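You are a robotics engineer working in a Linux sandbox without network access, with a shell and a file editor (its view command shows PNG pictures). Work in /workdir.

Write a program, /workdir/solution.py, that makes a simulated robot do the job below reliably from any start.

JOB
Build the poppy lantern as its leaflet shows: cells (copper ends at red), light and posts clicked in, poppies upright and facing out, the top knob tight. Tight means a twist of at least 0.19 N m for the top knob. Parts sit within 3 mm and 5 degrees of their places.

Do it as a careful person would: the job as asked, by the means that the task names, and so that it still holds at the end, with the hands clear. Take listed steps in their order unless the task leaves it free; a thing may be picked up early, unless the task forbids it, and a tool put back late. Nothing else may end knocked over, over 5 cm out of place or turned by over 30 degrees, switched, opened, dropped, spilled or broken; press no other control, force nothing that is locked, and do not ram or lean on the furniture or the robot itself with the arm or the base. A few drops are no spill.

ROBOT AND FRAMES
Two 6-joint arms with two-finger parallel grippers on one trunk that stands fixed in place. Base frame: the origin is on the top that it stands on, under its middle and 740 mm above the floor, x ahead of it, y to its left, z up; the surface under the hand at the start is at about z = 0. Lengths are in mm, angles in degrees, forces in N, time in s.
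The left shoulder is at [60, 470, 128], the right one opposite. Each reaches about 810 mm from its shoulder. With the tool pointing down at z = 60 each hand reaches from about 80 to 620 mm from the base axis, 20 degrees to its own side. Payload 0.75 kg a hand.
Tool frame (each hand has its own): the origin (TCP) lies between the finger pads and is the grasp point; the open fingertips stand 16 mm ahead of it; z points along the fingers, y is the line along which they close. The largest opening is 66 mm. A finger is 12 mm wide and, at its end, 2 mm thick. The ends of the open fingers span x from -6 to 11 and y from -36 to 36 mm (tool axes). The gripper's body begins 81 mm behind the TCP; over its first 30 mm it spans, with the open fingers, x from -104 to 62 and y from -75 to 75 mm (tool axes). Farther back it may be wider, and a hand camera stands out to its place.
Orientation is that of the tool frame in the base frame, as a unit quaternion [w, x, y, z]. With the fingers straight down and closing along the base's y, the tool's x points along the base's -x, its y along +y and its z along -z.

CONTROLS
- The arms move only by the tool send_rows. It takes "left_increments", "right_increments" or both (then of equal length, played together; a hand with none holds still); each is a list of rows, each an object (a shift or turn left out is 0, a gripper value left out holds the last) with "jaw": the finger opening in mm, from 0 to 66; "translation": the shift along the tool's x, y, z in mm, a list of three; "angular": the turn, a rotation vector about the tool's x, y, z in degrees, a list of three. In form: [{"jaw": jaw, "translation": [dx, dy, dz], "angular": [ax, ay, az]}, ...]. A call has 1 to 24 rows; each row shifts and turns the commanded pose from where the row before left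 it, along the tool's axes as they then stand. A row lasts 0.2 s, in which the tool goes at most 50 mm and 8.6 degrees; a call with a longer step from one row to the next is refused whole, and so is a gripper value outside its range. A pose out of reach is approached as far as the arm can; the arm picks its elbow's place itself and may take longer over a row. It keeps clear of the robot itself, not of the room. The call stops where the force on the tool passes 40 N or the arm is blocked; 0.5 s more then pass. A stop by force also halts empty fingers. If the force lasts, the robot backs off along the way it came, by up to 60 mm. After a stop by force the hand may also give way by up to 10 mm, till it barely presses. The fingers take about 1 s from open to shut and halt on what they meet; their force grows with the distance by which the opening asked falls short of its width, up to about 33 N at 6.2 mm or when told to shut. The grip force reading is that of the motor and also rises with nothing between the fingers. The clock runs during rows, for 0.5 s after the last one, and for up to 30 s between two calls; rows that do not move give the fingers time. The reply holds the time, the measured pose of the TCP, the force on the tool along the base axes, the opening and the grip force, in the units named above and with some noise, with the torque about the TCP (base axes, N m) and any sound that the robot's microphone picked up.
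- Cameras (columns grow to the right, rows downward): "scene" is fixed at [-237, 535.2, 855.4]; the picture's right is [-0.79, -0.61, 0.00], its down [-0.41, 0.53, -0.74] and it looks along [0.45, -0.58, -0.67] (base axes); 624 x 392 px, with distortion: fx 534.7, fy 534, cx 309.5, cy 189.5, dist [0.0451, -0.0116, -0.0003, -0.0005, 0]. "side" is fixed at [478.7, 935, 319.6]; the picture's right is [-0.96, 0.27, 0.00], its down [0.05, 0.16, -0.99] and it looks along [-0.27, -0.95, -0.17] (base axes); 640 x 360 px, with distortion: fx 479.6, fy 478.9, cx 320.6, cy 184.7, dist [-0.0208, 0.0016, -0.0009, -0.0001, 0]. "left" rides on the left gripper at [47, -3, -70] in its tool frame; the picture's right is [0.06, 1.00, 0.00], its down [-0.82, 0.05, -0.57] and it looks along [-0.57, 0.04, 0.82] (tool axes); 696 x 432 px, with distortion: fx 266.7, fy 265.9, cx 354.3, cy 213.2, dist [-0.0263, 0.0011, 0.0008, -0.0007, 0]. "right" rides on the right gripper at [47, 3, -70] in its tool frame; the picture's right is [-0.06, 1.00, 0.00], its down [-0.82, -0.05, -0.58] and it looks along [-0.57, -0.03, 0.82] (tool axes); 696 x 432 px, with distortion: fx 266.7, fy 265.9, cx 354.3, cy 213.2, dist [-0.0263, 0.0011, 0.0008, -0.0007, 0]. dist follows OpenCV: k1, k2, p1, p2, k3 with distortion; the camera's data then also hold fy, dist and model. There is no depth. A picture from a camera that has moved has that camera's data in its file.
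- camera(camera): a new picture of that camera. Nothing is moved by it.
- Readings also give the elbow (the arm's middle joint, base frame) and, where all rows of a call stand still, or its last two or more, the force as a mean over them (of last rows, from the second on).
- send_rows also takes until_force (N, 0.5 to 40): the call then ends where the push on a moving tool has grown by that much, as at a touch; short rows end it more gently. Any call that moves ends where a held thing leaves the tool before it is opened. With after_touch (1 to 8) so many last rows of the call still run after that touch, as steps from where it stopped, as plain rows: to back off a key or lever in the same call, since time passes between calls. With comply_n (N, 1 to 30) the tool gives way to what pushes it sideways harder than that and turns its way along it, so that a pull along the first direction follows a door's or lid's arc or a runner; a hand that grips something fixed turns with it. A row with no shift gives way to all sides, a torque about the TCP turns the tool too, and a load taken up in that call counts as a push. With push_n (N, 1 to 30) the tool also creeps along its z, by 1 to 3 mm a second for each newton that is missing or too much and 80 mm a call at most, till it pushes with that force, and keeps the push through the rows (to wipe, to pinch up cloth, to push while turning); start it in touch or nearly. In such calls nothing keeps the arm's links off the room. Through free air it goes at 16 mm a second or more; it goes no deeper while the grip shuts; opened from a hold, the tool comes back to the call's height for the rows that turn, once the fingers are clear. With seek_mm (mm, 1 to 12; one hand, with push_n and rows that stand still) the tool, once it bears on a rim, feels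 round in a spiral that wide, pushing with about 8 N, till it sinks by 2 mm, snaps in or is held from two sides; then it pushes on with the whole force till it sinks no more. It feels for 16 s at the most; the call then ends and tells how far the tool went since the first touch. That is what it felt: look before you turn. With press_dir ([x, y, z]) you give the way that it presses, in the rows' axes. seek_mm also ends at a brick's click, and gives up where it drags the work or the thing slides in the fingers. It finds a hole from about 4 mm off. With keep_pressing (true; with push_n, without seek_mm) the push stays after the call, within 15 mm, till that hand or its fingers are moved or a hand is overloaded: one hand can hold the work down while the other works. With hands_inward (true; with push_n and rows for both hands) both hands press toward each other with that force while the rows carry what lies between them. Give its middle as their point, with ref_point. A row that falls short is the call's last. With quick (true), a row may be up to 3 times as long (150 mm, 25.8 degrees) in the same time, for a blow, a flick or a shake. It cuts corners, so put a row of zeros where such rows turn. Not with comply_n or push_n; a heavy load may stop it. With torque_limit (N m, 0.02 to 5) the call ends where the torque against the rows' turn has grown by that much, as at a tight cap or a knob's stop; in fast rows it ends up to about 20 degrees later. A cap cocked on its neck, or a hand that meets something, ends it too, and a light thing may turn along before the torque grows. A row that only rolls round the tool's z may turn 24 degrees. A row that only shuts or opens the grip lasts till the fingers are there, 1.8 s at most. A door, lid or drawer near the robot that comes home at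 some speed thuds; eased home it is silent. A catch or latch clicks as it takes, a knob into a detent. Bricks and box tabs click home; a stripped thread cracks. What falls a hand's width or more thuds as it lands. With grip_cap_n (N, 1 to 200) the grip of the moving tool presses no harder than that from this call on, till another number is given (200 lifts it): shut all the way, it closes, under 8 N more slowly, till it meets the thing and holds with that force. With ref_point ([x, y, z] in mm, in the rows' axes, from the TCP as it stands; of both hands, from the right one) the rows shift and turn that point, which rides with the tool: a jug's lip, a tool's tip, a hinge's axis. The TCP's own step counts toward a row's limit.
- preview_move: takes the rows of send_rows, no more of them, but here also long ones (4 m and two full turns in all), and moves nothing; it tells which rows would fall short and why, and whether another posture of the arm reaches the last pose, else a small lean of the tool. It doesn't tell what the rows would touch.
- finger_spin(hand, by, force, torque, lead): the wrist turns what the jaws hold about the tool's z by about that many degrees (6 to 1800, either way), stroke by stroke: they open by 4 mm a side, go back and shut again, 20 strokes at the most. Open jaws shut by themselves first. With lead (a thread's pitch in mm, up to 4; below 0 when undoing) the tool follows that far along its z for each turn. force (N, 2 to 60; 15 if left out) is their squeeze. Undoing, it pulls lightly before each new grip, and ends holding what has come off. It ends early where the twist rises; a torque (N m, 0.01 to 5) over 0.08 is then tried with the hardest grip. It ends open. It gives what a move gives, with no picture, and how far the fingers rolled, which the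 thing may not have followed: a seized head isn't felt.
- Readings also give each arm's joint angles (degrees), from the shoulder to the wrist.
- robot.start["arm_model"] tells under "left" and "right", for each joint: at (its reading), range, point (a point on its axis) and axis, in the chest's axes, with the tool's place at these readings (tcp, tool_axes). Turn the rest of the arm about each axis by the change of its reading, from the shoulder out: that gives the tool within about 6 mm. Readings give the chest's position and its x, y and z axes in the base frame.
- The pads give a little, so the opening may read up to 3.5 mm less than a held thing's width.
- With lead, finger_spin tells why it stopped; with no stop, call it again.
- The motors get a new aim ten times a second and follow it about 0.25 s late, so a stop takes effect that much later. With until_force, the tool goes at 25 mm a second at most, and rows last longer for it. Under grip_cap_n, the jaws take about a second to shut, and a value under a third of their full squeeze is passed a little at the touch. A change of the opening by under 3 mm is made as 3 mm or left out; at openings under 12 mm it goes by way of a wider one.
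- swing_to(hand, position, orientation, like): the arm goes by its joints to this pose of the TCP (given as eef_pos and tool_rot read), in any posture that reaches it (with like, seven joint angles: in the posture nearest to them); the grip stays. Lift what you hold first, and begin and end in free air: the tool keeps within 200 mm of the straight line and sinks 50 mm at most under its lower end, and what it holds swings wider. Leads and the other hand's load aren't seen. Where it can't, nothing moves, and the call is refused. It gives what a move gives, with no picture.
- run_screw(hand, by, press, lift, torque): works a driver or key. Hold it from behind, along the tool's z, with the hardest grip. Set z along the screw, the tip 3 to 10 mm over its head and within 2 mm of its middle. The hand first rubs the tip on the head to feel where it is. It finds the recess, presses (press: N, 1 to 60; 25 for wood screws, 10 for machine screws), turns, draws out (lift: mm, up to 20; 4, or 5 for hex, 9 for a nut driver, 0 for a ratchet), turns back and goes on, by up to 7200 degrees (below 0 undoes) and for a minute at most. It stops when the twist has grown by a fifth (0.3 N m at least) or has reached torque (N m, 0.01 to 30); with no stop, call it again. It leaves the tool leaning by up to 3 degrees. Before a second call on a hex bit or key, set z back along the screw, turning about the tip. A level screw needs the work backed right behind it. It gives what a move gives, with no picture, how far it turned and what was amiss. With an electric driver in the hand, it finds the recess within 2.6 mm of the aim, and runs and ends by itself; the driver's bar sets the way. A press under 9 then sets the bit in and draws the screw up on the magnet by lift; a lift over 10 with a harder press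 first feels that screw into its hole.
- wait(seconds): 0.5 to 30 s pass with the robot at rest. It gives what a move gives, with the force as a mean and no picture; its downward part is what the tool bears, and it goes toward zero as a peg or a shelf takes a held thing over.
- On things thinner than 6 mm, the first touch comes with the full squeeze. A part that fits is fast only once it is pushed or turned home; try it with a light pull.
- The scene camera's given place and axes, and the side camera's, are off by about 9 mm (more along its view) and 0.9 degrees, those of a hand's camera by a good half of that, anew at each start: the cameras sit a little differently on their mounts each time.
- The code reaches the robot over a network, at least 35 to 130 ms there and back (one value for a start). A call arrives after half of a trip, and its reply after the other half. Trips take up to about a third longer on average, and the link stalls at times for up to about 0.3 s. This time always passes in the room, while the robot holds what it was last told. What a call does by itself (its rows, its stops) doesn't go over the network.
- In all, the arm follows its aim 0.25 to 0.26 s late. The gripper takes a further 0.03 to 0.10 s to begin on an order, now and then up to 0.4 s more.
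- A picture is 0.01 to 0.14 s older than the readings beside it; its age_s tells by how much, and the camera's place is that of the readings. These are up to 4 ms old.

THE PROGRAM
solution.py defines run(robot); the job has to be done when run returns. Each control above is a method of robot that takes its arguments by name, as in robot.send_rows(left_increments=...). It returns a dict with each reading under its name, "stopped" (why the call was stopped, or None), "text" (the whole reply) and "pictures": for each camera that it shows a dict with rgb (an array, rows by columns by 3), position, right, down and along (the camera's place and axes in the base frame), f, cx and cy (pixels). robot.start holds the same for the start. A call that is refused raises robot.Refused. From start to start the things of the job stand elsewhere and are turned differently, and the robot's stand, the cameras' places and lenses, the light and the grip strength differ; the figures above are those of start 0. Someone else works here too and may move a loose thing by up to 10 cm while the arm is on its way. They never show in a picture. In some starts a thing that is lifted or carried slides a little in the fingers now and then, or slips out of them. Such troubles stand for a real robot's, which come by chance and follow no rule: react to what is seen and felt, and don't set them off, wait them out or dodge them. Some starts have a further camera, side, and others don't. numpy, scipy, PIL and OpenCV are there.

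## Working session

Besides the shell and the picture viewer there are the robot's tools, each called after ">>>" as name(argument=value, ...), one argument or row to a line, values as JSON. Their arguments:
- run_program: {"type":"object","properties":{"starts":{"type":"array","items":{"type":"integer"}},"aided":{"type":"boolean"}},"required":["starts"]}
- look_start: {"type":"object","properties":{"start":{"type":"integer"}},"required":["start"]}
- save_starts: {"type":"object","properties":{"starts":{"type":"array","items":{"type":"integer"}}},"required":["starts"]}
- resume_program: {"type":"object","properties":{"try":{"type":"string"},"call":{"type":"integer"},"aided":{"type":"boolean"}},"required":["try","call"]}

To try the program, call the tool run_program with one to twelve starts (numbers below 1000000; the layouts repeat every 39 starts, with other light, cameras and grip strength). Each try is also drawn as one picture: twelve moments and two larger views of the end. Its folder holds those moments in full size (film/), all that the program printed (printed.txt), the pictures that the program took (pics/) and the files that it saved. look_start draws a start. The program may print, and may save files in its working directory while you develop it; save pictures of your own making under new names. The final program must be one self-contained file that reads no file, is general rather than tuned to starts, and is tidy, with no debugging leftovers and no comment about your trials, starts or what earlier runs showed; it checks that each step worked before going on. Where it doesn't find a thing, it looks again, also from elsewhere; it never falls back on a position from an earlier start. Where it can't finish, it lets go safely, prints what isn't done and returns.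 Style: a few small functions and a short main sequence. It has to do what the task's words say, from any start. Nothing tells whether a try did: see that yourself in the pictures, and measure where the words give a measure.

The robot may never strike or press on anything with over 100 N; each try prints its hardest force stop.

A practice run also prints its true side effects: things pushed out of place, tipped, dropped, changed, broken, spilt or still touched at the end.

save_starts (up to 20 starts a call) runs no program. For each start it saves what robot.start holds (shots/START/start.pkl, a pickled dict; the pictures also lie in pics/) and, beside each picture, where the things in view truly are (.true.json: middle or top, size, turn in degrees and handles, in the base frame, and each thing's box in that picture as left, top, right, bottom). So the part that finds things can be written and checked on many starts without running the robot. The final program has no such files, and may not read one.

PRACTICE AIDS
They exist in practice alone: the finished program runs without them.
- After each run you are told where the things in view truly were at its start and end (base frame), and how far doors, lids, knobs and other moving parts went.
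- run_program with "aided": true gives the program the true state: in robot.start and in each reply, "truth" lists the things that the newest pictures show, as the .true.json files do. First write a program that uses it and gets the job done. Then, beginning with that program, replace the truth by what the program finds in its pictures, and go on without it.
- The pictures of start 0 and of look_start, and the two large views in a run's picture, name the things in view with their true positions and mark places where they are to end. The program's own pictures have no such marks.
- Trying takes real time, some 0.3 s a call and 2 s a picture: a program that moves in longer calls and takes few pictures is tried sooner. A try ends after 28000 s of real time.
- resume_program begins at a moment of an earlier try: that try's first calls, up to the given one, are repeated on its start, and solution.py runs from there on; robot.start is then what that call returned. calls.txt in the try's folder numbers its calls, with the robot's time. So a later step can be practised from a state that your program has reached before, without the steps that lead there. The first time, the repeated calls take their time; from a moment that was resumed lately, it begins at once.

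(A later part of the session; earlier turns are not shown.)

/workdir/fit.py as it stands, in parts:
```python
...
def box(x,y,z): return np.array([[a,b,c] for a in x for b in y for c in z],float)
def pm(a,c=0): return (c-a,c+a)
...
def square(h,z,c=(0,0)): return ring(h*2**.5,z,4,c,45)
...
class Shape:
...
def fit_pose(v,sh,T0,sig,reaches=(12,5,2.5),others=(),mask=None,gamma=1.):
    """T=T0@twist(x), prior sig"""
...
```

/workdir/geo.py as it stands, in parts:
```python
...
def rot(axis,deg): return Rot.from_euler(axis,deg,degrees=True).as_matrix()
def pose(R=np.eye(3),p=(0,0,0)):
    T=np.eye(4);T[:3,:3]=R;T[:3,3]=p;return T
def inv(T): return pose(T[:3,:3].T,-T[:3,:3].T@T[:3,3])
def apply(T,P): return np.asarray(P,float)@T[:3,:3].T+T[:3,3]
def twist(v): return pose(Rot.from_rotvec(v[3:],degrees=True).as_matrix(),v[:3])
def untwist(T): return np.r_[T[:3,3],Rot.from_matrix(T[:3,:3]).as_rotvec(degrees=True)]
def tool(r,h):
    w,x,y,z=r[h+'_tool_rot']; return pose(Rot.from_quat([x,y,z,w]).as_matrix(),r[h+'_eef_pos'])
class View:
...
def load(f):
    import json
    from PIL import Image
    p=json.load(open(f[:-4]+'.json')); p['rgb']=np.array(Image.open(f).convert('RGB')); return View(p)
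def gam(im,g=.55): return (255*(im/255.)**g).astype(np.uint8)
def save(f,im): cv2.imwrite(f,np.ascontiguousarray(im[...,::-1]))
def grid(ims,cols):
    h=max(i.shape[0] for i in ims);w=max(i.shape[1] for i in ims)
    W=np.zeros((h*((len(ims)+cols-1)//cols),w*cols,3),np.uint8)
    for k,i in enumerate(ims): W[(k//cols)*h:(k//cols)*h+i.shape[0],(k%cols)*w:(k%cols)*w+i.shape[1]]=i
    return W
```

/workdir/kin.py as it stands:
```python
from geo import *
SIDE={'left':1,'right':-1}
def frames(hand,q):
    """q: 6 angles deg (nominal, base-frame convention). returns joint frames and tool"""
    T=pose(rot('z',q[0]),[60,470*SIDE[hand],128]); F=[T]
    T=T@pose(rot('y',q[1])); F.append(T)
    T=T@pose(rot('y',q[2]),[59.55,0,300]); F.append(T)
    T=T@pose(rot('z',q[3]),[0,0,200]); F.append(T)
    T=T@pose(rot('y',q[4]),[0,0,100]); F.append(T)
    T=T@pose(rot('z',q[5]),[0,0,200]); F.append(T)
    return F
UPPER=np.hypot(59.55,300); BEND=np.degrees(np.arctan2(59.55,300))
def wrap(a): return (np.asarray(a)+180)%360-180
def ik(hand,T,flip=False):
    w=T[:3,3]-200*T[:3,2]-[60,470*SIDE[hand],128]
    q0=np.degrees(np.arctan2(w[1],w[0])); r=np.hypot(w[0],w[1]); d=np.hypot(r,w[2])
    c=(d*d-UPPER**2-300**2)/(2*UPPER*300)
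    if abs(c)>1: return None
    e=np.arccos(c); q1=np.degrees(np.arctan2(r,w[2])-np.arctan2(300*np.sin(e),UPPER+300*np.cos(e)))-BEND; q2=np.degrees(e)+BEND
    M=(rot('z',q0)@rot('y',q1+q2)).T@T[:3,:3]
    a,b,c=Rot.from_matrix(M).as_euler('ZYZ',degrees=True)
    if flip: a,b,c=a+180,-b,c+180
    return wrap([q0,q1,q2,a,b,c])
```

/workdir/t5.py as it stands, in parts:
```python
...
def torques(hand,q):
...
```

```bash
cd /workdir; cat > t7.py <<'E'
from kin import *
import pickle,glob
np.set_printoptions(suppress=True,linewidth=200,precision=2)
log=pickle.load(open('runs/007_start5/log.pkl','rb'))
print(log[100][3].keys())
base=set(log[3][3].keys())
for i,(tag,q0,qc,r) in enumerate(log):
    if i>96 and (i<104 or i>155 or set(r.keys())-base): print(i,tag,r['time_s'],ik('right',tool(r,'right'))-qc,r['right_wrist_force'],r['stopped'],{k:r[k] for k in set(r.keys())-base})
E
python3 t7.py | cut -c1-330 | head -50
```

```text
dict_keys(['stopped', 'text', 'time_s', 'left_eef_pos', 'left_tool_rot', 'left_wrist_force', 'left_torque', 'left_width', 'left_gripper_force', 'left_joint angles', 'left_elbow', 'right_eef_pos', 'right_tool_rot', 'right_wrist_force', 'right_torque', 'right_width', 'right_gripper_force', 'right_joint angles', 'right_elbow', "rig
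97 ramp 151.0 [ 0.93  2.81 -1.61  0.04  0.26  0.47] [-2.9, -2.0, -4.2] None {'left_mean force': [0.36, 0.4, 0.16], 'stops so far': 1, 'right_mean force': [-2.32, -2.78, -5.29]}
98 ramp 151.8 [ 0.84  2.72 -1.53 -0.06  0.18  0.5 ] [-2.4, -3.2, -4.3] None {'stops so far': 1}
99 ramp 152.5 [ 0.74  2.62 -1.45 -0.15  0.1   0.74] [-1.2, -4.2, -4.4] None {'stops so far': 1}
100 ramp 153.3 [ 0.64  2.54 -1.39 -0.25  0.01  0.64] [-1.4, -3.5, -3.2] None {'stops so far': 1}
101 ramp 154.1 [ 1.1   2.76 -1.65 -0.36  0.12  0.75] [-4.0, -4.4, -4.4] None {'the right upper arm leant on something, up to 5 N': '', 'stops so far': 1}
102 ramp 155.0 [ 1.2   2.81 -1.57 -0.14  0.07  0.94] [-4.4, -3.7, -5.4] None {'stops so far': 1}
103 ramp 155.8 [ 1.08  2.72 -1.5  -0.24 -0.01  0.82] [-1.8, -1.7, -4.0] None {'stops so far': 1}
104 ramp 156.5 [ 1.1   2.63 -1.42 -0.33 -0.09  0.84] [-3.0, -3.1, -4.2] None {'stops so far': 1}
105 ramp 157.3 [ 1.06  2.63 -1.58 -0.44  0.12  0.8 ] [-3.8, -4.1, -4.6] None {'stops so far': 1}
106 ramp 158.1 [ 1.    2.61 -1.56 -0.22  0.04  0.72] [-4.6, -3.4, -4.6] None {'stops so far': 1}
107 ramp 158.8 [ 0.84  2.59 -1.59 -0.24  0.08  0.55] [-4.2, -5.0, -4.6] None {'stops so far': 1}
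108 ramp 159.6 [ 0.98  2.45 -1.44 -0.33 -0.03  0.8 ] [-3.9, -5.0, -3.8] None {'stops so far': 1}
109 ramp 160.3 [ 1.12  2.4  -1.4  -0.43 -0.13  0.83] [-3.4, -5.2, -4.4] None {'stops so far': 1}
110 ramp 161.1 [ 0.96  2.44 -1.37 -0.13 -0.19  0.64] [-4.5, -4.7, -4.2] None {'stops so far': 1}
111 ramp 161.8 [ 0.9   2.35 -1.41 -0.23 -0.16  0.58] [-4.6, -5.3, -4.7] None {'stops so far': 1}
112 ramp 162.6 [ 1.    2.33 -1.35 -0.4  -0.23  0.81] [-3.9, -4.0, -4.9] None {'stops so far': 1}
113 ramp 163.4 [ 0.88  2.39 -1.41 -0.19 -0.15  0.66] [-3.3, -4.5, -4.8] None {'stops so far': 1}
114 ramp 164.2 [ 1.06  2.44 -1.47 -0.29 -0.09  0.84] [-3.3, -4.3, -4.4] None {'stops so far': 1}
115 ramp 164.9 [ 0.99  2.56 -1.43 -0.15 -0.08  0.75] [-5.3, -4.1, -5.1] None {'stops so far': 1}
116 ramp 165.7 [ 0.77  2.44 -1.45 -0.1  -0.04  0.53] [-5.3, -4.4, -4.8] None {'stops so far': 1}
117 ramp 166.5 [ 0.79  2.34 -1.37 -0.19 -0.13  0.66] [-4.3, -4.1, -3.9] None {'stops so far': 1}
118 ramp 167.2 [ 0.89  2.47 -1.49 -0.09 -0.03  0.76] [-3.6, -3.4, -3.8] None {'stops so far': 1}
119 ramp 168.0 [ 1.01  2.58 -1.62  0.01  0.09  0.77] [-4.7, -3.4, -3.2] None {'stops so far': 1}
120 ramp 168.8 [ 0.91  2.69 -1.75  0.1   0.21  0.67] [-5.0, -4.4, -4.1] None {'stops so far': 1}
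121 ramp 169.5 [ 0.98  2.82 -1.87  0.2   0.31  0.62] [1.8, 0.9, -0.3] None {'stops so far': 1}
122 ramp 170.3 [ 1.14  2.89 -1.94 -0.18  0.22  0.93] [1.9, 0.7, 2.2] None {'stops so far': 1}
123 ramp 171.0 [ 1.22  3.   -2.05 -0.08  0.32  1.02] [0.1, 0.5, 1.3] None {'stops so far': 1}
124 ramp 171.8 [ 1.33  3.1  -2.15  0.02  0.42  1.  ] [1.8, 2.7, 2.8] None {'stops so far': 1}
125 ramp 172.5 [ 1.11  3.2  -2.25  0.11  0.52  0.79] [2.1, 2.8, 2.8] None {'stops so far': 1}
126 ramp 173.4 [ 1.25  3.38 -2.42 -0.2   0.67  0.95] [4.2, 3.2, 2.6] None {'stops so far': 1}
127 ramp 174.1 [ 1.31  3.43 -2.47 -0.1   0.6   0.9 ] [2.4, 3.8, 3.8] None {'stops so far': 1}
128 ramp 174.9 [ 1.17  3.17 -2.05  0.02  0.08  0.75] [5.6, 6.3, 4.0] None {'stops so far': 1}
129 ramp 175.6 [ 0.93  3.23 -2.14  0.11  0.21  0.51] [5.1, 6.2, 3.7] None {'stops so far': 1}
130 ramp 176.4 [ 1.04  3.31 -2.21  0.21  0.29  0.63] [5.9, 5.9, 3.4] None {'stops so far': 1}
131 ramp 177.2 [ 1.2   3.5  -2.42 -0.1   0.47  0.82] [4.9, 5.0, 2.8] None {'stops so far': 1}
132 ramp 177.9 [ 1.28  3.59 -2.49  0.    0.55  0.9 ] [4.7, 4.7, 2.4] None {'stops so far': 1}
133 ramp 178.7 [ 1.23  3.69 -2.54  0.1   0.59  0.85] [5.1, 5.9, 2.7] None {'stops so far': 1}
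134 ramp 179.4 [ 1.33  3.37 -2.39 -0.25  0.35  0.98] [5.7, 5.3, 4.7] None {'stops so far': 1}
135 ramp 180.2 [ 1.43  3.47 -2.43 -0.15  0.39  1.08] [5.7, 6.7, 3.7] None {'stops so far': 1}
136 ramp 181.0 [ 1.25  3.35 -2.41  0.03  0.52  0.9 ] [6.1, 6.5, 3.7] None {'stops so far': 1}
137 ramp 181.7 [ 1.15  3.5  -2.44  0.03  0.57  0.8 ] [5.6, 4.7, 2.7] None {'stops so far': 1}
138 ramp 182.5 [ 1.28  3.15 -2.26 -0.24  0.41  0.85] [5.3, 5.9, 3.7] None {'stops so far': 1}
139 ramp 183.2 [ 1.2   3.34 -2.35 -0.16  0.57  0.88] [3.3, 2.6, 1.1] None {'stops so far': 1}
140 ramp 184.0 [ 1.12  3.45 -2.46 -0.06  0.67  0.81] [4.4, 6.0, 2.0] None {'stops so far': 1}
141 ramp 184.7 [ 1.11  3.11 -2.22  0.08  0.38  0.68] [5.8, 6.1, 3.7] None {'stops so far': 1}
142 ramp 185.5 [ 1.22  3.21 -2.2  -0.23  0.41  0.95] [7.4, 4.4, 2.6] None {'stops so far': 1, 'the right upper arm leant on something, up to 6 N': ''}
143 ramp 186.2 [ 1.31  3.29 -2.27 -0.13  0.49  0.91] [7.3, 4.8, 2.3] None {'the right upper arm leant on something, up to 10 N': '', 'stops so far': 1}
144 ramp 187.0 [ 1.48  3.42 -2.37 -0.12  0.64  1.09] [6.1, 5.3, 2.3] None {'the right upper arm leant on something, up to 10 N': '', 'stops so far': 1}
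145 ramp 187.8 [ 1.28  3.47 -2.42  0.06  0.66  0.88] [5.6, 6.0, 2.9] None {'the right upper arm leant on something, up to 10 N': '', 'stops so far': 1}
```

```bash
cd /workdir
cat > t8.py <<'E'
from kin import *
import pickle,glob
np.set_printoptions(suppress=True,linewidth=200,precision=3)
def jac(hand,q):
    F=frames(hand,q); tcp=F[5][:3,3]
    ax=np.array([F[j][:3,a] for j,a in enumerate([2,1,1,2,1,2])]); o=np.array([f[:3,3] for f in F])
    return np.c_[np.cross(ax,tcp-o)/1000,ax]
for f in sorted(glob.glob('runs/007*/log.pkl')):
    log=pickle.load(open(f,'rb'))
    for half in (log[:len(log)//2],log[len(log)//2:]):
        X=[];Y=[]
        for tag,q0,qc,r in half:
            q=ik('right',tool(r,'right')); X.append(jac('right',q)@np.r_[r['right_wrist_force'],r['right_torque']]); Y.append(q-qc)
        X=np.array(X);Y=np.array(Y)
        P=np.array([np.polyfit(X[:,j],Y[:,j],1) for j in range(6)]); R=Y-X*P[:,0]-P[:,1]
        print(f,'slope',P[:,0],'icpt',P[:,1],'res',R.std(0),'tau sd',X.std(0))
        if 'start0' in f and half[0] is log[0]: print(R[::4].T.round(2))
E
python3 t8.py
```

```text
runs/007_start0/log.pkl slope [ 0.13   0.13   0.113  0.928 -0.096  2.022] icpt [-0.022  0.85   0.534 -0.039 -0.089 -0.054] res [0.133 0.621 0.216 0.166 0.254 0.18 ] tau sd [0.201 0.769 2.615 0.144 1.672 0.027]
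[[ 0.   -0.12  0.02 -0.1  -0.05 -0.14  0.12  0.13  0.07  0.29  0.13  0.12  0.11  0.16 -0.11 -0.09  0.02 -0.08 -0.06 -0.03 -0.1  -0.09 -0.03 -0.16 -0.16]
 [-0.63 -0.68 -0.75 -0.89 -0.75 -0.75 -0.32  0.25  0.42  0.77  1.02  0.58  0.96  0.51 -0.12 -0.42 -0.21  0.32 -0.3  -0.04  0.21 -0.02 -0.04  0.24 -0.11]
 [-0.08 -0.05  0.    0.09 -0.12 -0.09 -0.29 -0.06 -0.36 -0.11 -0.38  0.08 -0.2  -0.02  0.09 -0.18  0.06  0.33  0.   -0.36  0.23  0.39 -0.24  0.19 -0.  ]
 [ 0.04 -0.15 -0.35  0.05 -0.04 -0.2  -0.08  0.09 -0.01 -0.1   0.14 -0.01  0.28  0.19 -0.03 -0.08 -0.04 -0.06  0.06  0.01 -0.12 -0.16 -0.18  0.1  -0.11]
 [ 0.52  0.14 -0.06 -0.21 -0.08  0.04  0.41  0.13  0.22  0.16  0.46 -0.05  0.33 -0.15 -0.16  0.04  0.07 -0.38 -0.05  0.25 -0.22 -0.31  0.01 -0.35 -0.06]
 [-0.12  0.01 -0.02 -0.18 -0.3  -0.13  0.07  0.07  0.03  0.2   0.03  0.27  0.17  0.16 -0.03 -0.04  0.27  0.05 -0.03 -0.24  0.11 -0.18  0.   -0.27  0.02]]
runs/007_start0/log.pkl slope [ 0.255  0.154  0.168  0.661 -0.252  2.419] icpt [ 0.044  0.441  0.501  0.028 -0.125  0.179] res [0.158 0.343 0.158 0.171 0.209 0.2  ] tau sd [0.135 0.407 1.886 0.173 0.742 0.028]
runs/007_start2/log.pkl slope [ 0.159  0.073  0.141  0.815 -0.107  3.868] icpt [-0.051  0.909  0.501  0.05  -0.106 -0.072] res [0.134 0.621 0.244 0.177 0.268 0.245] tau sd [0.226 1.029 2.787 0.163 1.676 0.027]
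runs/007_start2/log.pkl slope [ 0.019  0.01   0.181  0.624 -0.172  1.284] icpt [ 0.067  0.411  0.512  0.067 -0.12   0.029] res [0.184 0.339 0.191 0.15  0.202 0.301] tau sd [0.141 0.485 2.152 0.211 0.865 0.029]
runs/007_start5/log.pkl slope [ 0.178  0.146  0.123  0.834 -0.072  2.282] icpt [-0.012  0.892  0.499 -0.048 -0.037 -0.009] res [0.14  0.634 0.215 0.146 0.235 0.171] tau sd [0.232 0.809 2.578 0.165 1.69  0.026]
runs/007_start5/log.pkl slope [ 0.848  0.022  0.184 -0.147 -0.19   7.441] icpt [ 1.184  3.01  -2.084  0.501 -0.485  1.039] res [0.251 0.37  0.48  1.143 1.166 0.597] tau sd [0.244 0.44  1.984 0.242 0.933 0.023]
```

```bash
cd /workdir
cat > xarm.py <<'E'
import pickle
DOWN = np.diag([-1.,1.,-1.])
LO=np.array([-170,-100,5,-170,15,-170]);HI=np.array([170,68,175,170,124,170])
def quat(R):
    q=Rot.from_matrix(R).as_quat(); return [float(q[3]),float(q[0]),float(q[1]),float(q[2])]
def fk(h,q): return frames(h,q)[-1]
def sag(h,q):
    F=frames(h,q); r=lambda k:(F[k][:3,3]-F[0][:3,3])@F[0][:3,0]
    return np.array([0,.0022*r(4),.5,0,0,0])
class Arm:
    def __init__(s,robot,hand):
        s.robot,s.hand=robot,hand; s.r=robot.start; s.off=np.zeros(6); s.aim=s.q()-sag(hand,s.q()); s.log=[]
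    def q(s): return ik(s.hand,tool(s.r,s.hand))
    def T(s): return fk(s.hand,s.q()+s.off)
    def solve(s,T):
        q=ik(s.hand,T)
        if q is None: return None
        q=q-s.off
        if (q<LO).any() or (q>HI).any() or 300*np.sin(np.radians(-q[1]))*np.sin(np.radians(q[0]))*-SIDE[s.hand]>65: return None
        return q
    def play(s,qs,jaw=None,**k):
        rows=[]
        for q in qs:
            d=untwist(inv(fk(s.hand,s.aim))@fk(s.hand,q)); n=int(max(np.linalg.norm(d[:3])/35,np.linalg.norm(d[3:])/7,np.abs(q-s.aim).max()/10))+1
            for a in np.linspace(s.aim,q,n+1)[1:]:
                d=untwist(inv(fk(s.hand,s.aim))@fk(s.hand,a)); s.aim=a
                rows.append({'translation':d[:3].tolist(),'angular':d[3:].tolist()})
        if jaw is not None: rows[0]['jaw']=jaw
        for i in range(0,len(rows),24):
            s.r=s.robot.send_rows(**{s.hand+'_increments':rows[i:i+24]},**k)
            odd=[x for x in s.r if 'leant' in x or 'short' in x or 'sound' in x or 'heard' in x]
            if s.r['stopped'] or odd: print('!!',s.hand,s.r['time_s'],s.r['stopped'],[(x,s.r[x]) for x in odd])
    def goq(s,q,**k): s.play([q-sag(s.hand,q)],**k)
    def line(s,T,step=15,**k):
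        T0=fk(s.hand,s.aim+sag(s.hand,s.aim)+s.off); n=int(np.linalg.norm(T[:3,3]-T0[:3,3])/step)+1; d=untwist(inv(T0)@T)
        qs=[ik(s.hand,T0@twist(d*(i+1)/n))-s.off for i in range(n)]
        s.play([q-sag(s.hand,q) for q in qs],**k)
    def settle(s,T,n=2):
        q=ik(s.hand,T)-s.off; D=np.array([.2,.75,.5,.3,.35,.25])*[1,1,-1,1,1,1]
        for i in range(n):
            c=s.aim+(q-s.q() if i else 0)
            s.play([c+a*D for a in np.repeat([1.4,-1.2,1.05,-.9,.75,-.6,.4,-.2,0],2)])
            s.aim=s.q()-sag(s.hand,s.q())
    def jaw(s,w,**k): s.play([s.aim]*5,jaw=w,**k)
    def look(s,tag,other=None):
        r=s.robot.camera(camera=s.hand); s.log.append((tag,s.r,r)); return r
MOUNTS={'right':twist([47.2,2.6,-69.3,-26.85,-28.5,90.2]),'left':twist([47.5,-3,-69.85,-28.1,-26.4,83.6])}
def view_pose(c,d,az,el,roll=0,a=16):
    """tool pose whose camera sees c from distance d, azimuth az (camera side), el = tilt of the ray from vertical"""
    R=rot('z',az+180)@rot('y',-(el-a))@DOWN@rot('z',roll)
    ray=R@rot('y',-a)@[0,0,1]
    return pose(R,np.array(c)-ray*d-R@[47,0,-70])
E
cat > xrun.py <<'E'
def run(robot):
    L,R=Arm(robot,'left'),Arm(robot,'right'); rng=np.random.default_rng(0)
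    def visit(A,tag,c,n,d,el,zmin,cap=60):
        V=[]
        for i in range(4000):
            T=view_pose(c,rng.uniform(*d),rng.uniform(-180,180),rng.uniform(*el),rng.uniform(-cap,cap)); q=A.solve(T)
            low=min(apply(T,[[-104,0,-90],[62,0,-81],[0,75,-81],[0,-75,-81]])[:,2])
            if q is not None and T[2,3]>zmin and low>135 and T[0,3]>110 and q[2]>25 and apply(T,[-104,0,-100])[0]<540: V.append((T,q))
            if len(V)>=n: break
        V.sort(key=lambda v:v[1][5])
        for T,q in V:
            up=pose(T[:3,:3],[T[0,3],T[1,3],max(T[2,3],150)]); 
            if A.T()[2,3]<145: A.line(pose(A.T()[:3,:3],np.r_[A.T()[:2,3],150]))
            if A.solve(up) is None: continue
            A.goq(A.solve(up))
            if T[2,3]<150: A.line(T)
            A.look(tag)
        if A.T()[2,3]<195: A.line(pose(A.T()[:3,:3],np.r_[A.T()[:2,3],170]))
    visit(R,'base',[229,-102,26],10,(190,290),(0,35),145)
    visit(R,'stand',[200,-318,40],8,(170,230),(0,55),145)
    visit(R,'post',[238,-299,120],6,(115,130),(10,55),150)
    visit(R,'frame',[373,-337,10],7,(140,180),(0,55),75)
    visit(R,'stick',[408,-213,10],6,(105,130),(10,50),55)
    visit(R,'roof',[395,-104,20],5,(140,190),(10,55),70)
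    visit(R,'clips',[229,-102,30],8,(110,130),(20,55),65)
    R.goq(R.solve(pose(DOWN,[300,-380,280])))
    visit(L,'base',[229,-102,26],10,(220,330),(0,55),165)
    visit(L,'rack',[182,87,50],10,(150,220),(0,65),125)
    visit(L,'knob',[374,98,15],6,(105,130),(10,60),55)
    L.goq(L.solve(pose(DOWN,[300,250,280])))
    for az in (0,20,-20,40):
        T=view_pose([260,-60,300],330,90+az,88,0); q=L.solve(T); print(az,q)
        if q is not None: break
    L.goq(q)
    for jaw in (66,20):
        for yaw in ((-90,-45,0,45,90,135,180) if jaw==66 else (180,135,90,45,0,-45,-90)):
            R.goq(R.solve(pose(rot('z',yaw)@DOWN,[260,-60,210])),jaw=jaw); L.r=R.r; L.look('hand')
    for jaw in (66,50,35,20,10,0):
        R.jaw(jaw); R.look('fingers')
    pickle.dump((robot.start,L.log,R.log),open('log.pkl','wb'))
E
(cat geo.py; sed 1d kin.py; cat xarm.py xrun.py) > solution.py
cat > dry.py <<'E'
# kinematic dry run of solution.py
import pickle,sys,numpy as np
import solution as S
from geo import *
class Fake:
    Refused=Exception
    def __init__(s): s.start=pickle.load(open('shots/0/start.pkl','rb')); s.r=dict(s.start); s.T={h:tool(s.r,h) for h in('left','right')}; s.n=0;s.p=0
    def send_rows(s,**k):
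        s.n+=1
        for h in s.T:
            for row in k.get(h+'_increments',[]): s.T[h]=s.T[h]@twist(np.r_[row['translation'],row['angular']])
            s.r=dict(s.r); s.r[h+'_eef_pos']=s.T[h][:3,3]; s.r[h+'_tool_rot']=S.quat(s.T[h][:3,:3])
        return s.r
    def camera(s,**k): s.p+=1; return {}
f=Fake(); S.run(f); print(f.n,f.p)
import collections; _,l,r=pickle.load(open('log.pkl','rb')); print(collections.Counter(x[0] for x in l),collections.Counter(x[0] for x in r))
E
python3 dry.py; rm log.pkl
```

```text
0 [-24.48629414 -26.19793384 121.37752168 -72.54387365  65.13526713
  87.36587978]
181 94
Counter({'hand': 14, 'base': 10, 'rack': 10, 'knob': 6}) Counter({'base': 10, 'stand': 8, 'clips': 8, 'post': 6, 'frame': 6, 'stick': 6, 'fingers': 6, 'roof': 4})
```

>>> run_program(
  starts=[0],
  aided=true,
)

```text
start 0: the program crashed; ended at 0 s after 1 calls; force stops 0; side effects: none; picture: runs/008_start0/film.png
truly, at the start (base frame, mm): lantern base middle [229.0, -102.0, 21.0], turned -97.0 degrees; poppy pane middle [135.0, 119.0, 52.0], turned -124.0 degrees; poppy pane middle [165.0, 98.0, 52.0], turned -124.0 degrees; poppy pane middle [199.0, 75.0, 52.0], turned -124.0 degrees; poppy pane middle [229.0, 55.0, 52.0], turned -124.0 degrees; top frame middle [373.0, -337.0, 24.0], turned -166.0 degrees; lantern roof middle [395.0, -104.0, 19.0], turned -91.0 degrees; lantern cell middle [90.0, -111.0, 7.0], turned 85.0 degrees; lantern cell middle [129.0, -312.0, 13.0], turned 145.0 degrees; light stick middle [408.0, -213.0, 10.0], turned -140.0 degrees; grooved post middle [238.0, -260.0, 65.0], turned -90.0 degrees; grooved post middle [238.0, -299.0, 65.0], turned -90.0 degrees; grooved post middle [237.0, -338.0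, 65.0], turned -90.0 degrees; grooved post middle [237.0, -377.0, 65.0], turned -90.0 degrees; top knob middle [374.0, 98.0, 15.0], turned 141.0 degrees; spacer sleeve middle [360.0, 456.0, 26.0], turned 90.0 degrees
truly, at the end (base frame, mm): lantern base middle [229.0, -102.0, 21.0], turned -97.0 degrees; poppy pane middle [135.0, 119.0, 52.0], turned -124.0 degrees; poppy pane middle [165.0, 98.0, 52.0], turned -124.0 degrees; poppy pane middle [199.0, 75.0, 52.0], turned -124.0 degrees; poppy pane middle [229.0, 55.0, 52.0], turned -124.0 degrees; top frame middle [373.0, -337.0, 24.0], turned -166.0 degrees; lantern roof middle [395.0, -104.0, 19.0], turned -91.0 degrees; lantern cell middle [90.0, -111.0, 7.0], turned 85.0 degrees; lantern cell middle [129.0, -312.0, 13.0], turned 145.0 degrees; light stick middle [408.0, -213.0, 10.0], turned -140.0 degrees; grooved post middle [238.0, -260.0, 65.0], turned -90.0 degrees; grooved post middle [238.0, -299.0, 65.0], turned -90.0 degrees; grooved post middle [237.0, -338.0, 65.0], turned -90.0 degrees; grooved post middle [237.0, -377.0, 65.0], turned -90.0 degrees; top knob middle [374.0, 98.0, 15.0], turned 141.0 degrees; spacer sleeve middle [360.0, 456.0, 26.0], turned 90.0 degrees
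Traceback (most recent call last):
  File "solution.py", line 138, in run
    visit(R,'base',[229,-102,26],10,(190,290),(0,35),145)
    ~~~~~^^^^^^^^^^^^^^^^^^^^^^^^^^^^^^^^^^^^^^^^^^^^^^^^
  File "solution.py", line 134, in visit
    A.goq(A.solve(up))
    ~~~~~^^^^^^^^^^^^^
  File "solution.py", line 100, in goq
    def goq(s,q,**k): s.play([q-sag(s.hand,q)],**k)
                      ~~~~~~^^^^^^^^^^^^^^^^^^^^^^^
  File "solution.py", line 97, in play
    s.r=s.robot.send_rows(**{s.hand+'_increments':rows[i:i+24]},**k)
        ~~~~~~~~~~~~~~~~~^^^^^^^^^^^^^^^^^^^^^^^^^^^^^^^^^^^^^^^^^^^
Refused: row 1 steps farther than a row can; nothing moved
```

```bash
cd /workdir; python3 - <<'E'
s=open('xarm.py').read()
a=s.index("        for q in qs:\n            d=untwist"); b=s.index("        if jaw is not None")
s=s[:a]+'''        for q in qs:
            while True:
                f=1
                while True:
                    a=s.aim+(q-s.aim)*f; d=untwist(inv(fk(s.hand,s.aim))@fk(s.hand,a))
                    if np.linalg.norm(d[:3])<40 and np.linalg.norm(d[3:])<8 and np.abs(a-s.aim).max()<10: break
                    f*=.85
                s.aim=a; rows.append({'translation':d[:3].tolist(),'angular':d[3:].tolist()})
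                if f==1: break
'''+s[b:]
open('xarm.py','w').write(s)
E
(cat geo.py; sed 1d kin.py; cat xarm.py xrun.py) > solution.py; python3 dry.py; rm log.pkl
```

```text
0 [-24.48629414 -26.19793384 121.37752168 -72.54387365  65.13526713
  87.36587978]
185 94
Counter({'hand': 14, 'base': 10, 'rack': 10, 'knob': 6}) Counter({'base': 10, 'stand': 8, 'clips': 8, 'post': 6, 'frame': 6, 'stick': 6, 'fingers': 6, 'roof': 4})
```

>>> run_program(
  starts=[0],
  aided=true,
)

```text
start 0: the program ran to its end; ended at 395 s after 282 calls; force stops 0; side effects: none; picture: runs/009_start0/film.png
truly, at the start (base frame, mm): lantern base middle [229.0, -102.0, 21.0], turned -97.0 degrees; poppy pane middle [135.0, 119.0, 52.0], turned -124.0 degrees; poppy pane middle [165.0, 98.0, 52.0], turned -124.0 degrees; poppy pane middle [199.0, 75.0, 52.0], turned -124.0 degrees; poppy pane middle [229.0, 55.0, 52.0], turned -124.0 degrees; top frame middle [373.0, -337.0, 24.0], turned -166.0 degrees; lantern roof middle [395.0, -104.0, 19.0], turned -91.0 degrees; lantern cell middle [90.0, -111.0, 7.0], turned 85.0 degrees; lantern cell middle [129.0, -312.0, 13.0], turned 145.0 degrees; light stick middle [408.0, -213.0, 10.0], turned -140.0 degrees; grooved post middle [238.0, -260.0, 65.0], turned -90.0 degrees; grooved post middle [238.0, -299.0, 65.0], turned -90.0 degrees; grooved post middle [237.0, -338.0, 65.0], turned -90.0 degrees; grooved post middle [237.0, -377.0, 65.0], turned -90.0 degrees; top knob middle [374.0, 98.0, 15.0], turned 141.0 degrees; spacer sleeve middle [360.0, 456.0, 26.0], turned 90.0 degrees
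truly, at the end (base frame, mm): lantern base middle [229.0, -102.0, 21.0], turned -97.0 degrees; poppy pane middle [135.0, 119.0, 52.0], turned -124.0 degrees; poppy pane middle [165.0, 98.0, 52.0], turned -124.0 degrees; poppy pane middle [199.0, 75.0, 52.0], turned -124.0 degrees; poppy pane middle [229.0, 55.0, 52.0], turned -124.0 degrees; top frame middle [373.0, -337.0, 24.0], turned -166.0 degrees; lantern roof middle [395.0, -104.0, 19.0], turned -91.0 degrees; lantern cell middle [90.0, -111.0, 7.0], turned 85.0 degrees; lantern cell middle [129.0, -312.0, 13.0], turned 145.0 degrees; light stick middle [408.0, -213.0, 10.0], turned -140.0 degrees; grooved post middle [238.0, -260.0, 65.0], turned -90.0 degrees; grooved post middle [238.0, -299.0, 65.0], turned -90.0 degrees; grooved post middle [237.0, -338.0, 65.0], turned -90.0 degrees; grooved post middle [237.0, -377.0, 65.0], turned -90.0 degrees; top knob middle [374.0, 98.0, 15.0], turned 141.0 degrees; panel rack middle [182.0, 87.0, 10.0], turned -124.0 degrees
0 [-24.48629414 -26.19793384 121.37752168 -72.54387365  65.13526713
  87.36587978]
```

```bash
cd /workdir; cat > t9.py <<'E'
from fit import *
from kin import *
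import pickle
np.set_printoptions(suppress=True,linewidth=200,precision=2)
st,LL,RL=pickle.load(open('runs/009_start0/log.pkl','rb'))
UP=np.array([0,0,1.])
B=Shape([box(pm(62),pm(62),(0,26))],[(square(5.2,26,(i*46.1,j*46.1)),UP) for i in(-1,1) for j in (-1,1)]+[(square(6.7,26),UP)])
def finger_mask():
    m=np.zeros((432,696),np.uint8)
    cv2.fillPoly(m,[np.array([[0,225],[255,155],[272,200],[195,432],[0,432]]),np.array([[696,205],[423,150],[410,190],[495,432],[696,432]])],1); return m>0
M=finger_mask(); rng=np.random.default_rng(0)
T0=pose(rot('z',-97),[229,-102,0]); views={}
cal={}
for h,log in (('right',RL),('left',LL)):
    Ms=np.array([untwist(inv(tool(r,h))@View(p['pictures'][h]).T) for t,r,p in log]); print(h,Ms.mean(0),Ms.std(0)); MO=twist(Ms.mean(0))
    D=[]
    for t,r,p in log:
        if t not in('base','clips'): continue
        v=View(p['pictures'][h]); best=None
        for k in range(40):
            T,sc,d=fit_pose(v,B,T0@twist(rng.normal(size=6)*[8,8,5,1,1,2]*(k>0)),[10,10,10,4,4,4],(20,10,5,2.5,2.5),mask=M,gamma=2.2)
            if d is not None and len(d['i'])>200 and (best is None or sc>best[1]): best=T,sc,d
        if best is None: continue
        T,sc,d=best; print(t,round(sc,2),untwist(inv(T0)@T))
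        D.append((ik(h,v.T@inv(MO)),inv(v.T)@T,np.linalg.cholesky(d['H']).T))
    def resid(x,raw=False):
        o=[]
        for q,CT,W in D:
            e=untwist(inv(CT)@inv(frames(h,q+np.r_[x[:5],0])[-1]@MO@twist(x[5:11]))@T0@twist([x[11],x[12],0,0,0,x[13]])); o.append(e if raw else e/[.3,.3,.4,.3,.3,.1])
        return np.array(o) if raw else np.r_[np.concatenate(o),x/np.r_[1,1,1,3,3,5,5,5,3,3,3,[.3,.3,.3] if h=='right' else [.01,.01,.01]]]
    s=least_squares(resid,np.zeros(14),loss='soft_l1'); x=s.x; print(x); print(resid(x,True))
    T0=T0@twist([x[11],x[12],0,0,0,x[13]]); cal[h]=(np.r_[x[:5],0],MO,MO@twist(x[5:11]))
    for t,r,p in log:
        v=View(p['pictures'][h]); v.T=frames(h,ik(h,v.T@inv(MO))+cal[h][0])[-1]@cal[h][2]; v.r=r
        views.setdefault(h[0]+'_'+t,[]).append(v)
pickle.dump((views,cal,T0),open('v/views9.pkl','wb'))
save('v/a.png',grid([gam(v.rgb[::-1,::-1][120:,120:576],.7) for v in views['l_hand']],4))
E
python3 t9.py
```

```text
right [ 47.33   2.89 -69.11 -26.83 -28.55  90.23] [0.41 0.35 0.26 0.11 0.08 0.07]
base 0.65 [-11.54  -6.1    1.43  -0.07   1.1   -0.18]
base 0.66 [-12.6    0.07  -1.44   0.53   1.19  -0.21]
base 0.59 [-11.75   2.21   0.35   0.08   1.67  -0.75]
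base 0.57 [-5.25  8.76 -0.55  1.01  0.13 -0.82]
base 0.54 [-1.76  6.44  3.49  0.98  0.53 -0.4 ]
base 0.61 [-0.32  4.41  2.82  0.81  0.42 -0.3 ]
base 0.63 [ 3.48 -2.17  1.02  0.23  0.01 -0.37]
base 0.68 [ 2.71 -4.25  1.4   0.31  0.05 -0.42]
base 0.65 [ 2.02 -5.07  0.27  0.64 -0.71 -0.42]
base 0.69 [ 0.12 -6.84  1.   -0.01  0.38 -0.39]
clips 0.35 [ -8.17 -14.5    2.35  -0.81   5.53  -0.51]
clips 0.74 [-8.1   0.56  0.64  0.54  0.93 -0.67]
clips 0.69 [-7.37  2.85  2.86  0.61  1.05 -0.54]
clips 0.68 [-4.95  5.28  1.44  0.47  0.84 -0.77]
clips 0.73 [-6.63  3.93  0.28  0.92  0.87 -0.68]
clips 0.71 [ 1.86  2.96  1.62  0.6   0.25 -0.56]
clips 0.45 [ 2.07 14.79  1.58  0.97 -5.03 -0.25]
clips 0.29 [19.61  4.12 15.35  0.07 -4.38  3.04]
[-0.22  0.15 -0.27 -0.02  0.8   3.18 -1.74  0.3   0.27  1.07 -0.26  0.03  0.01  0.21]
[[  1.1   -0.35  -0.23  -0.35   0.14  -0.09]
 [ -0.     0.03   0.27  -0.17   0.28  -0.02]
 [  0.7    0.98   1.48   0.4   -0.37   0.25]
 [  0.43   0.13   0.05  -0.02   0.31   0.02]
 [ -0.14  -0.03  -0.76  -0.2    0.06   0.06]
 [  0.05   0.41  -0.19  -0.07   0.02   0.04]
 [ -0.34   0.28   0.64  -0.08   0.08   0.02]
 [  0.06   0.31  -0.15  -0.49  -0.2    0.03]
 [ -0.05  -0.89   0.54  -0.96   0.8    0.03]
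 [  0.19   0.24   0.16  -0.42  -0.19  -0.02]
 [ -0.17  11.46  -2.11   0.85  -4.28  -0.04]
 [ -0.25  -0.1    0.1   -0.18   0.28   0.01]
 [ -0.13  -0.61  -0.52  -0.18   0.24  -0.01]
 [  0.2    0.09   0.07   0.25  -0.1   -0.15]
 [ -0.1   -0.52   0.14  -0.16   0.17   0.05]
 [ -0.3    0.1   -0.28  -0.05   0.     0.04]
 [  0.25 -13.62   0.35  -0.47   5.13  -0.11]
 [-22.03  -8.86 -11.88  -0.5    4.65  -3.51]]
left [ 47.41  -3.33 -69.54 -28.05 -26.4   83.65] [0.48 0.61 0.25 0.1  0.07 0.06]
base 0.67 [-5.39  5.94 -9.38  0.09  2.57 -1.44]
base 0.64 [ -5.85   5.26 -10.93   0.22   2.9   -1.29]
base 0.41 [-4.34 -0.2  -3.65  9.17 -5.54 -2.04]
base 0.48 [ -7.04   4.21 -17.34  11.68   2.82  -1.15]
base 0.44 [-10.48  -3.18  -8.08   7.28  -6.02  -1.51]
base 0.58 [ -5.28  -5.73 -10.52  -0.32   2.47  -1.84]
base 0.67 [-12.68  -6.21 -11.38  -0.4    2.78  -1.51]
base 0.67 [ -8.97  -5.22 -16.44   0.15   2.81  -1.36]
base 0.6 [-11.68 -15.2   -6.09  -0.63   1.21  -2.4 ]
base 0.59 [-16.93 -10.97 -14.08  -0.7    2.37  -2.14]
[-0.59  0.14 -0.15 -0.14 -1.94  6.11  4.1  -8.68  0.05  1.38 -1.84  0.    0.    0.  ]
[[ -0.28   0.07   0.05  -0.12  -0.45  -0.05]
 [  0.95  -0.13   0.83   0.04  -0.57   0.02]
 [ -1.25   0.29  -7.22  -9.21   7.45   0.3 ]
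 [ -0.19  -1.1    6.68 -11.66  -0.79  -0.48]
 [  0.25   0.07  -4.72  -7.51   8.17   0.02]
 [  0.02   0.21  -0.02   0.23  -0.74  -0.01]
 [  0.14  -0.06  -0.24  -0.    -0.73  -0.04]
 [ -0.01  -0.1    0.1    0.18  -0.52  -0.09]
 [ -0.51  -0.17  -0.46   0.41  -0.47   0.11]
 [ -0.04   0.06   0.38   0.5   -0.86   0.06]]
```

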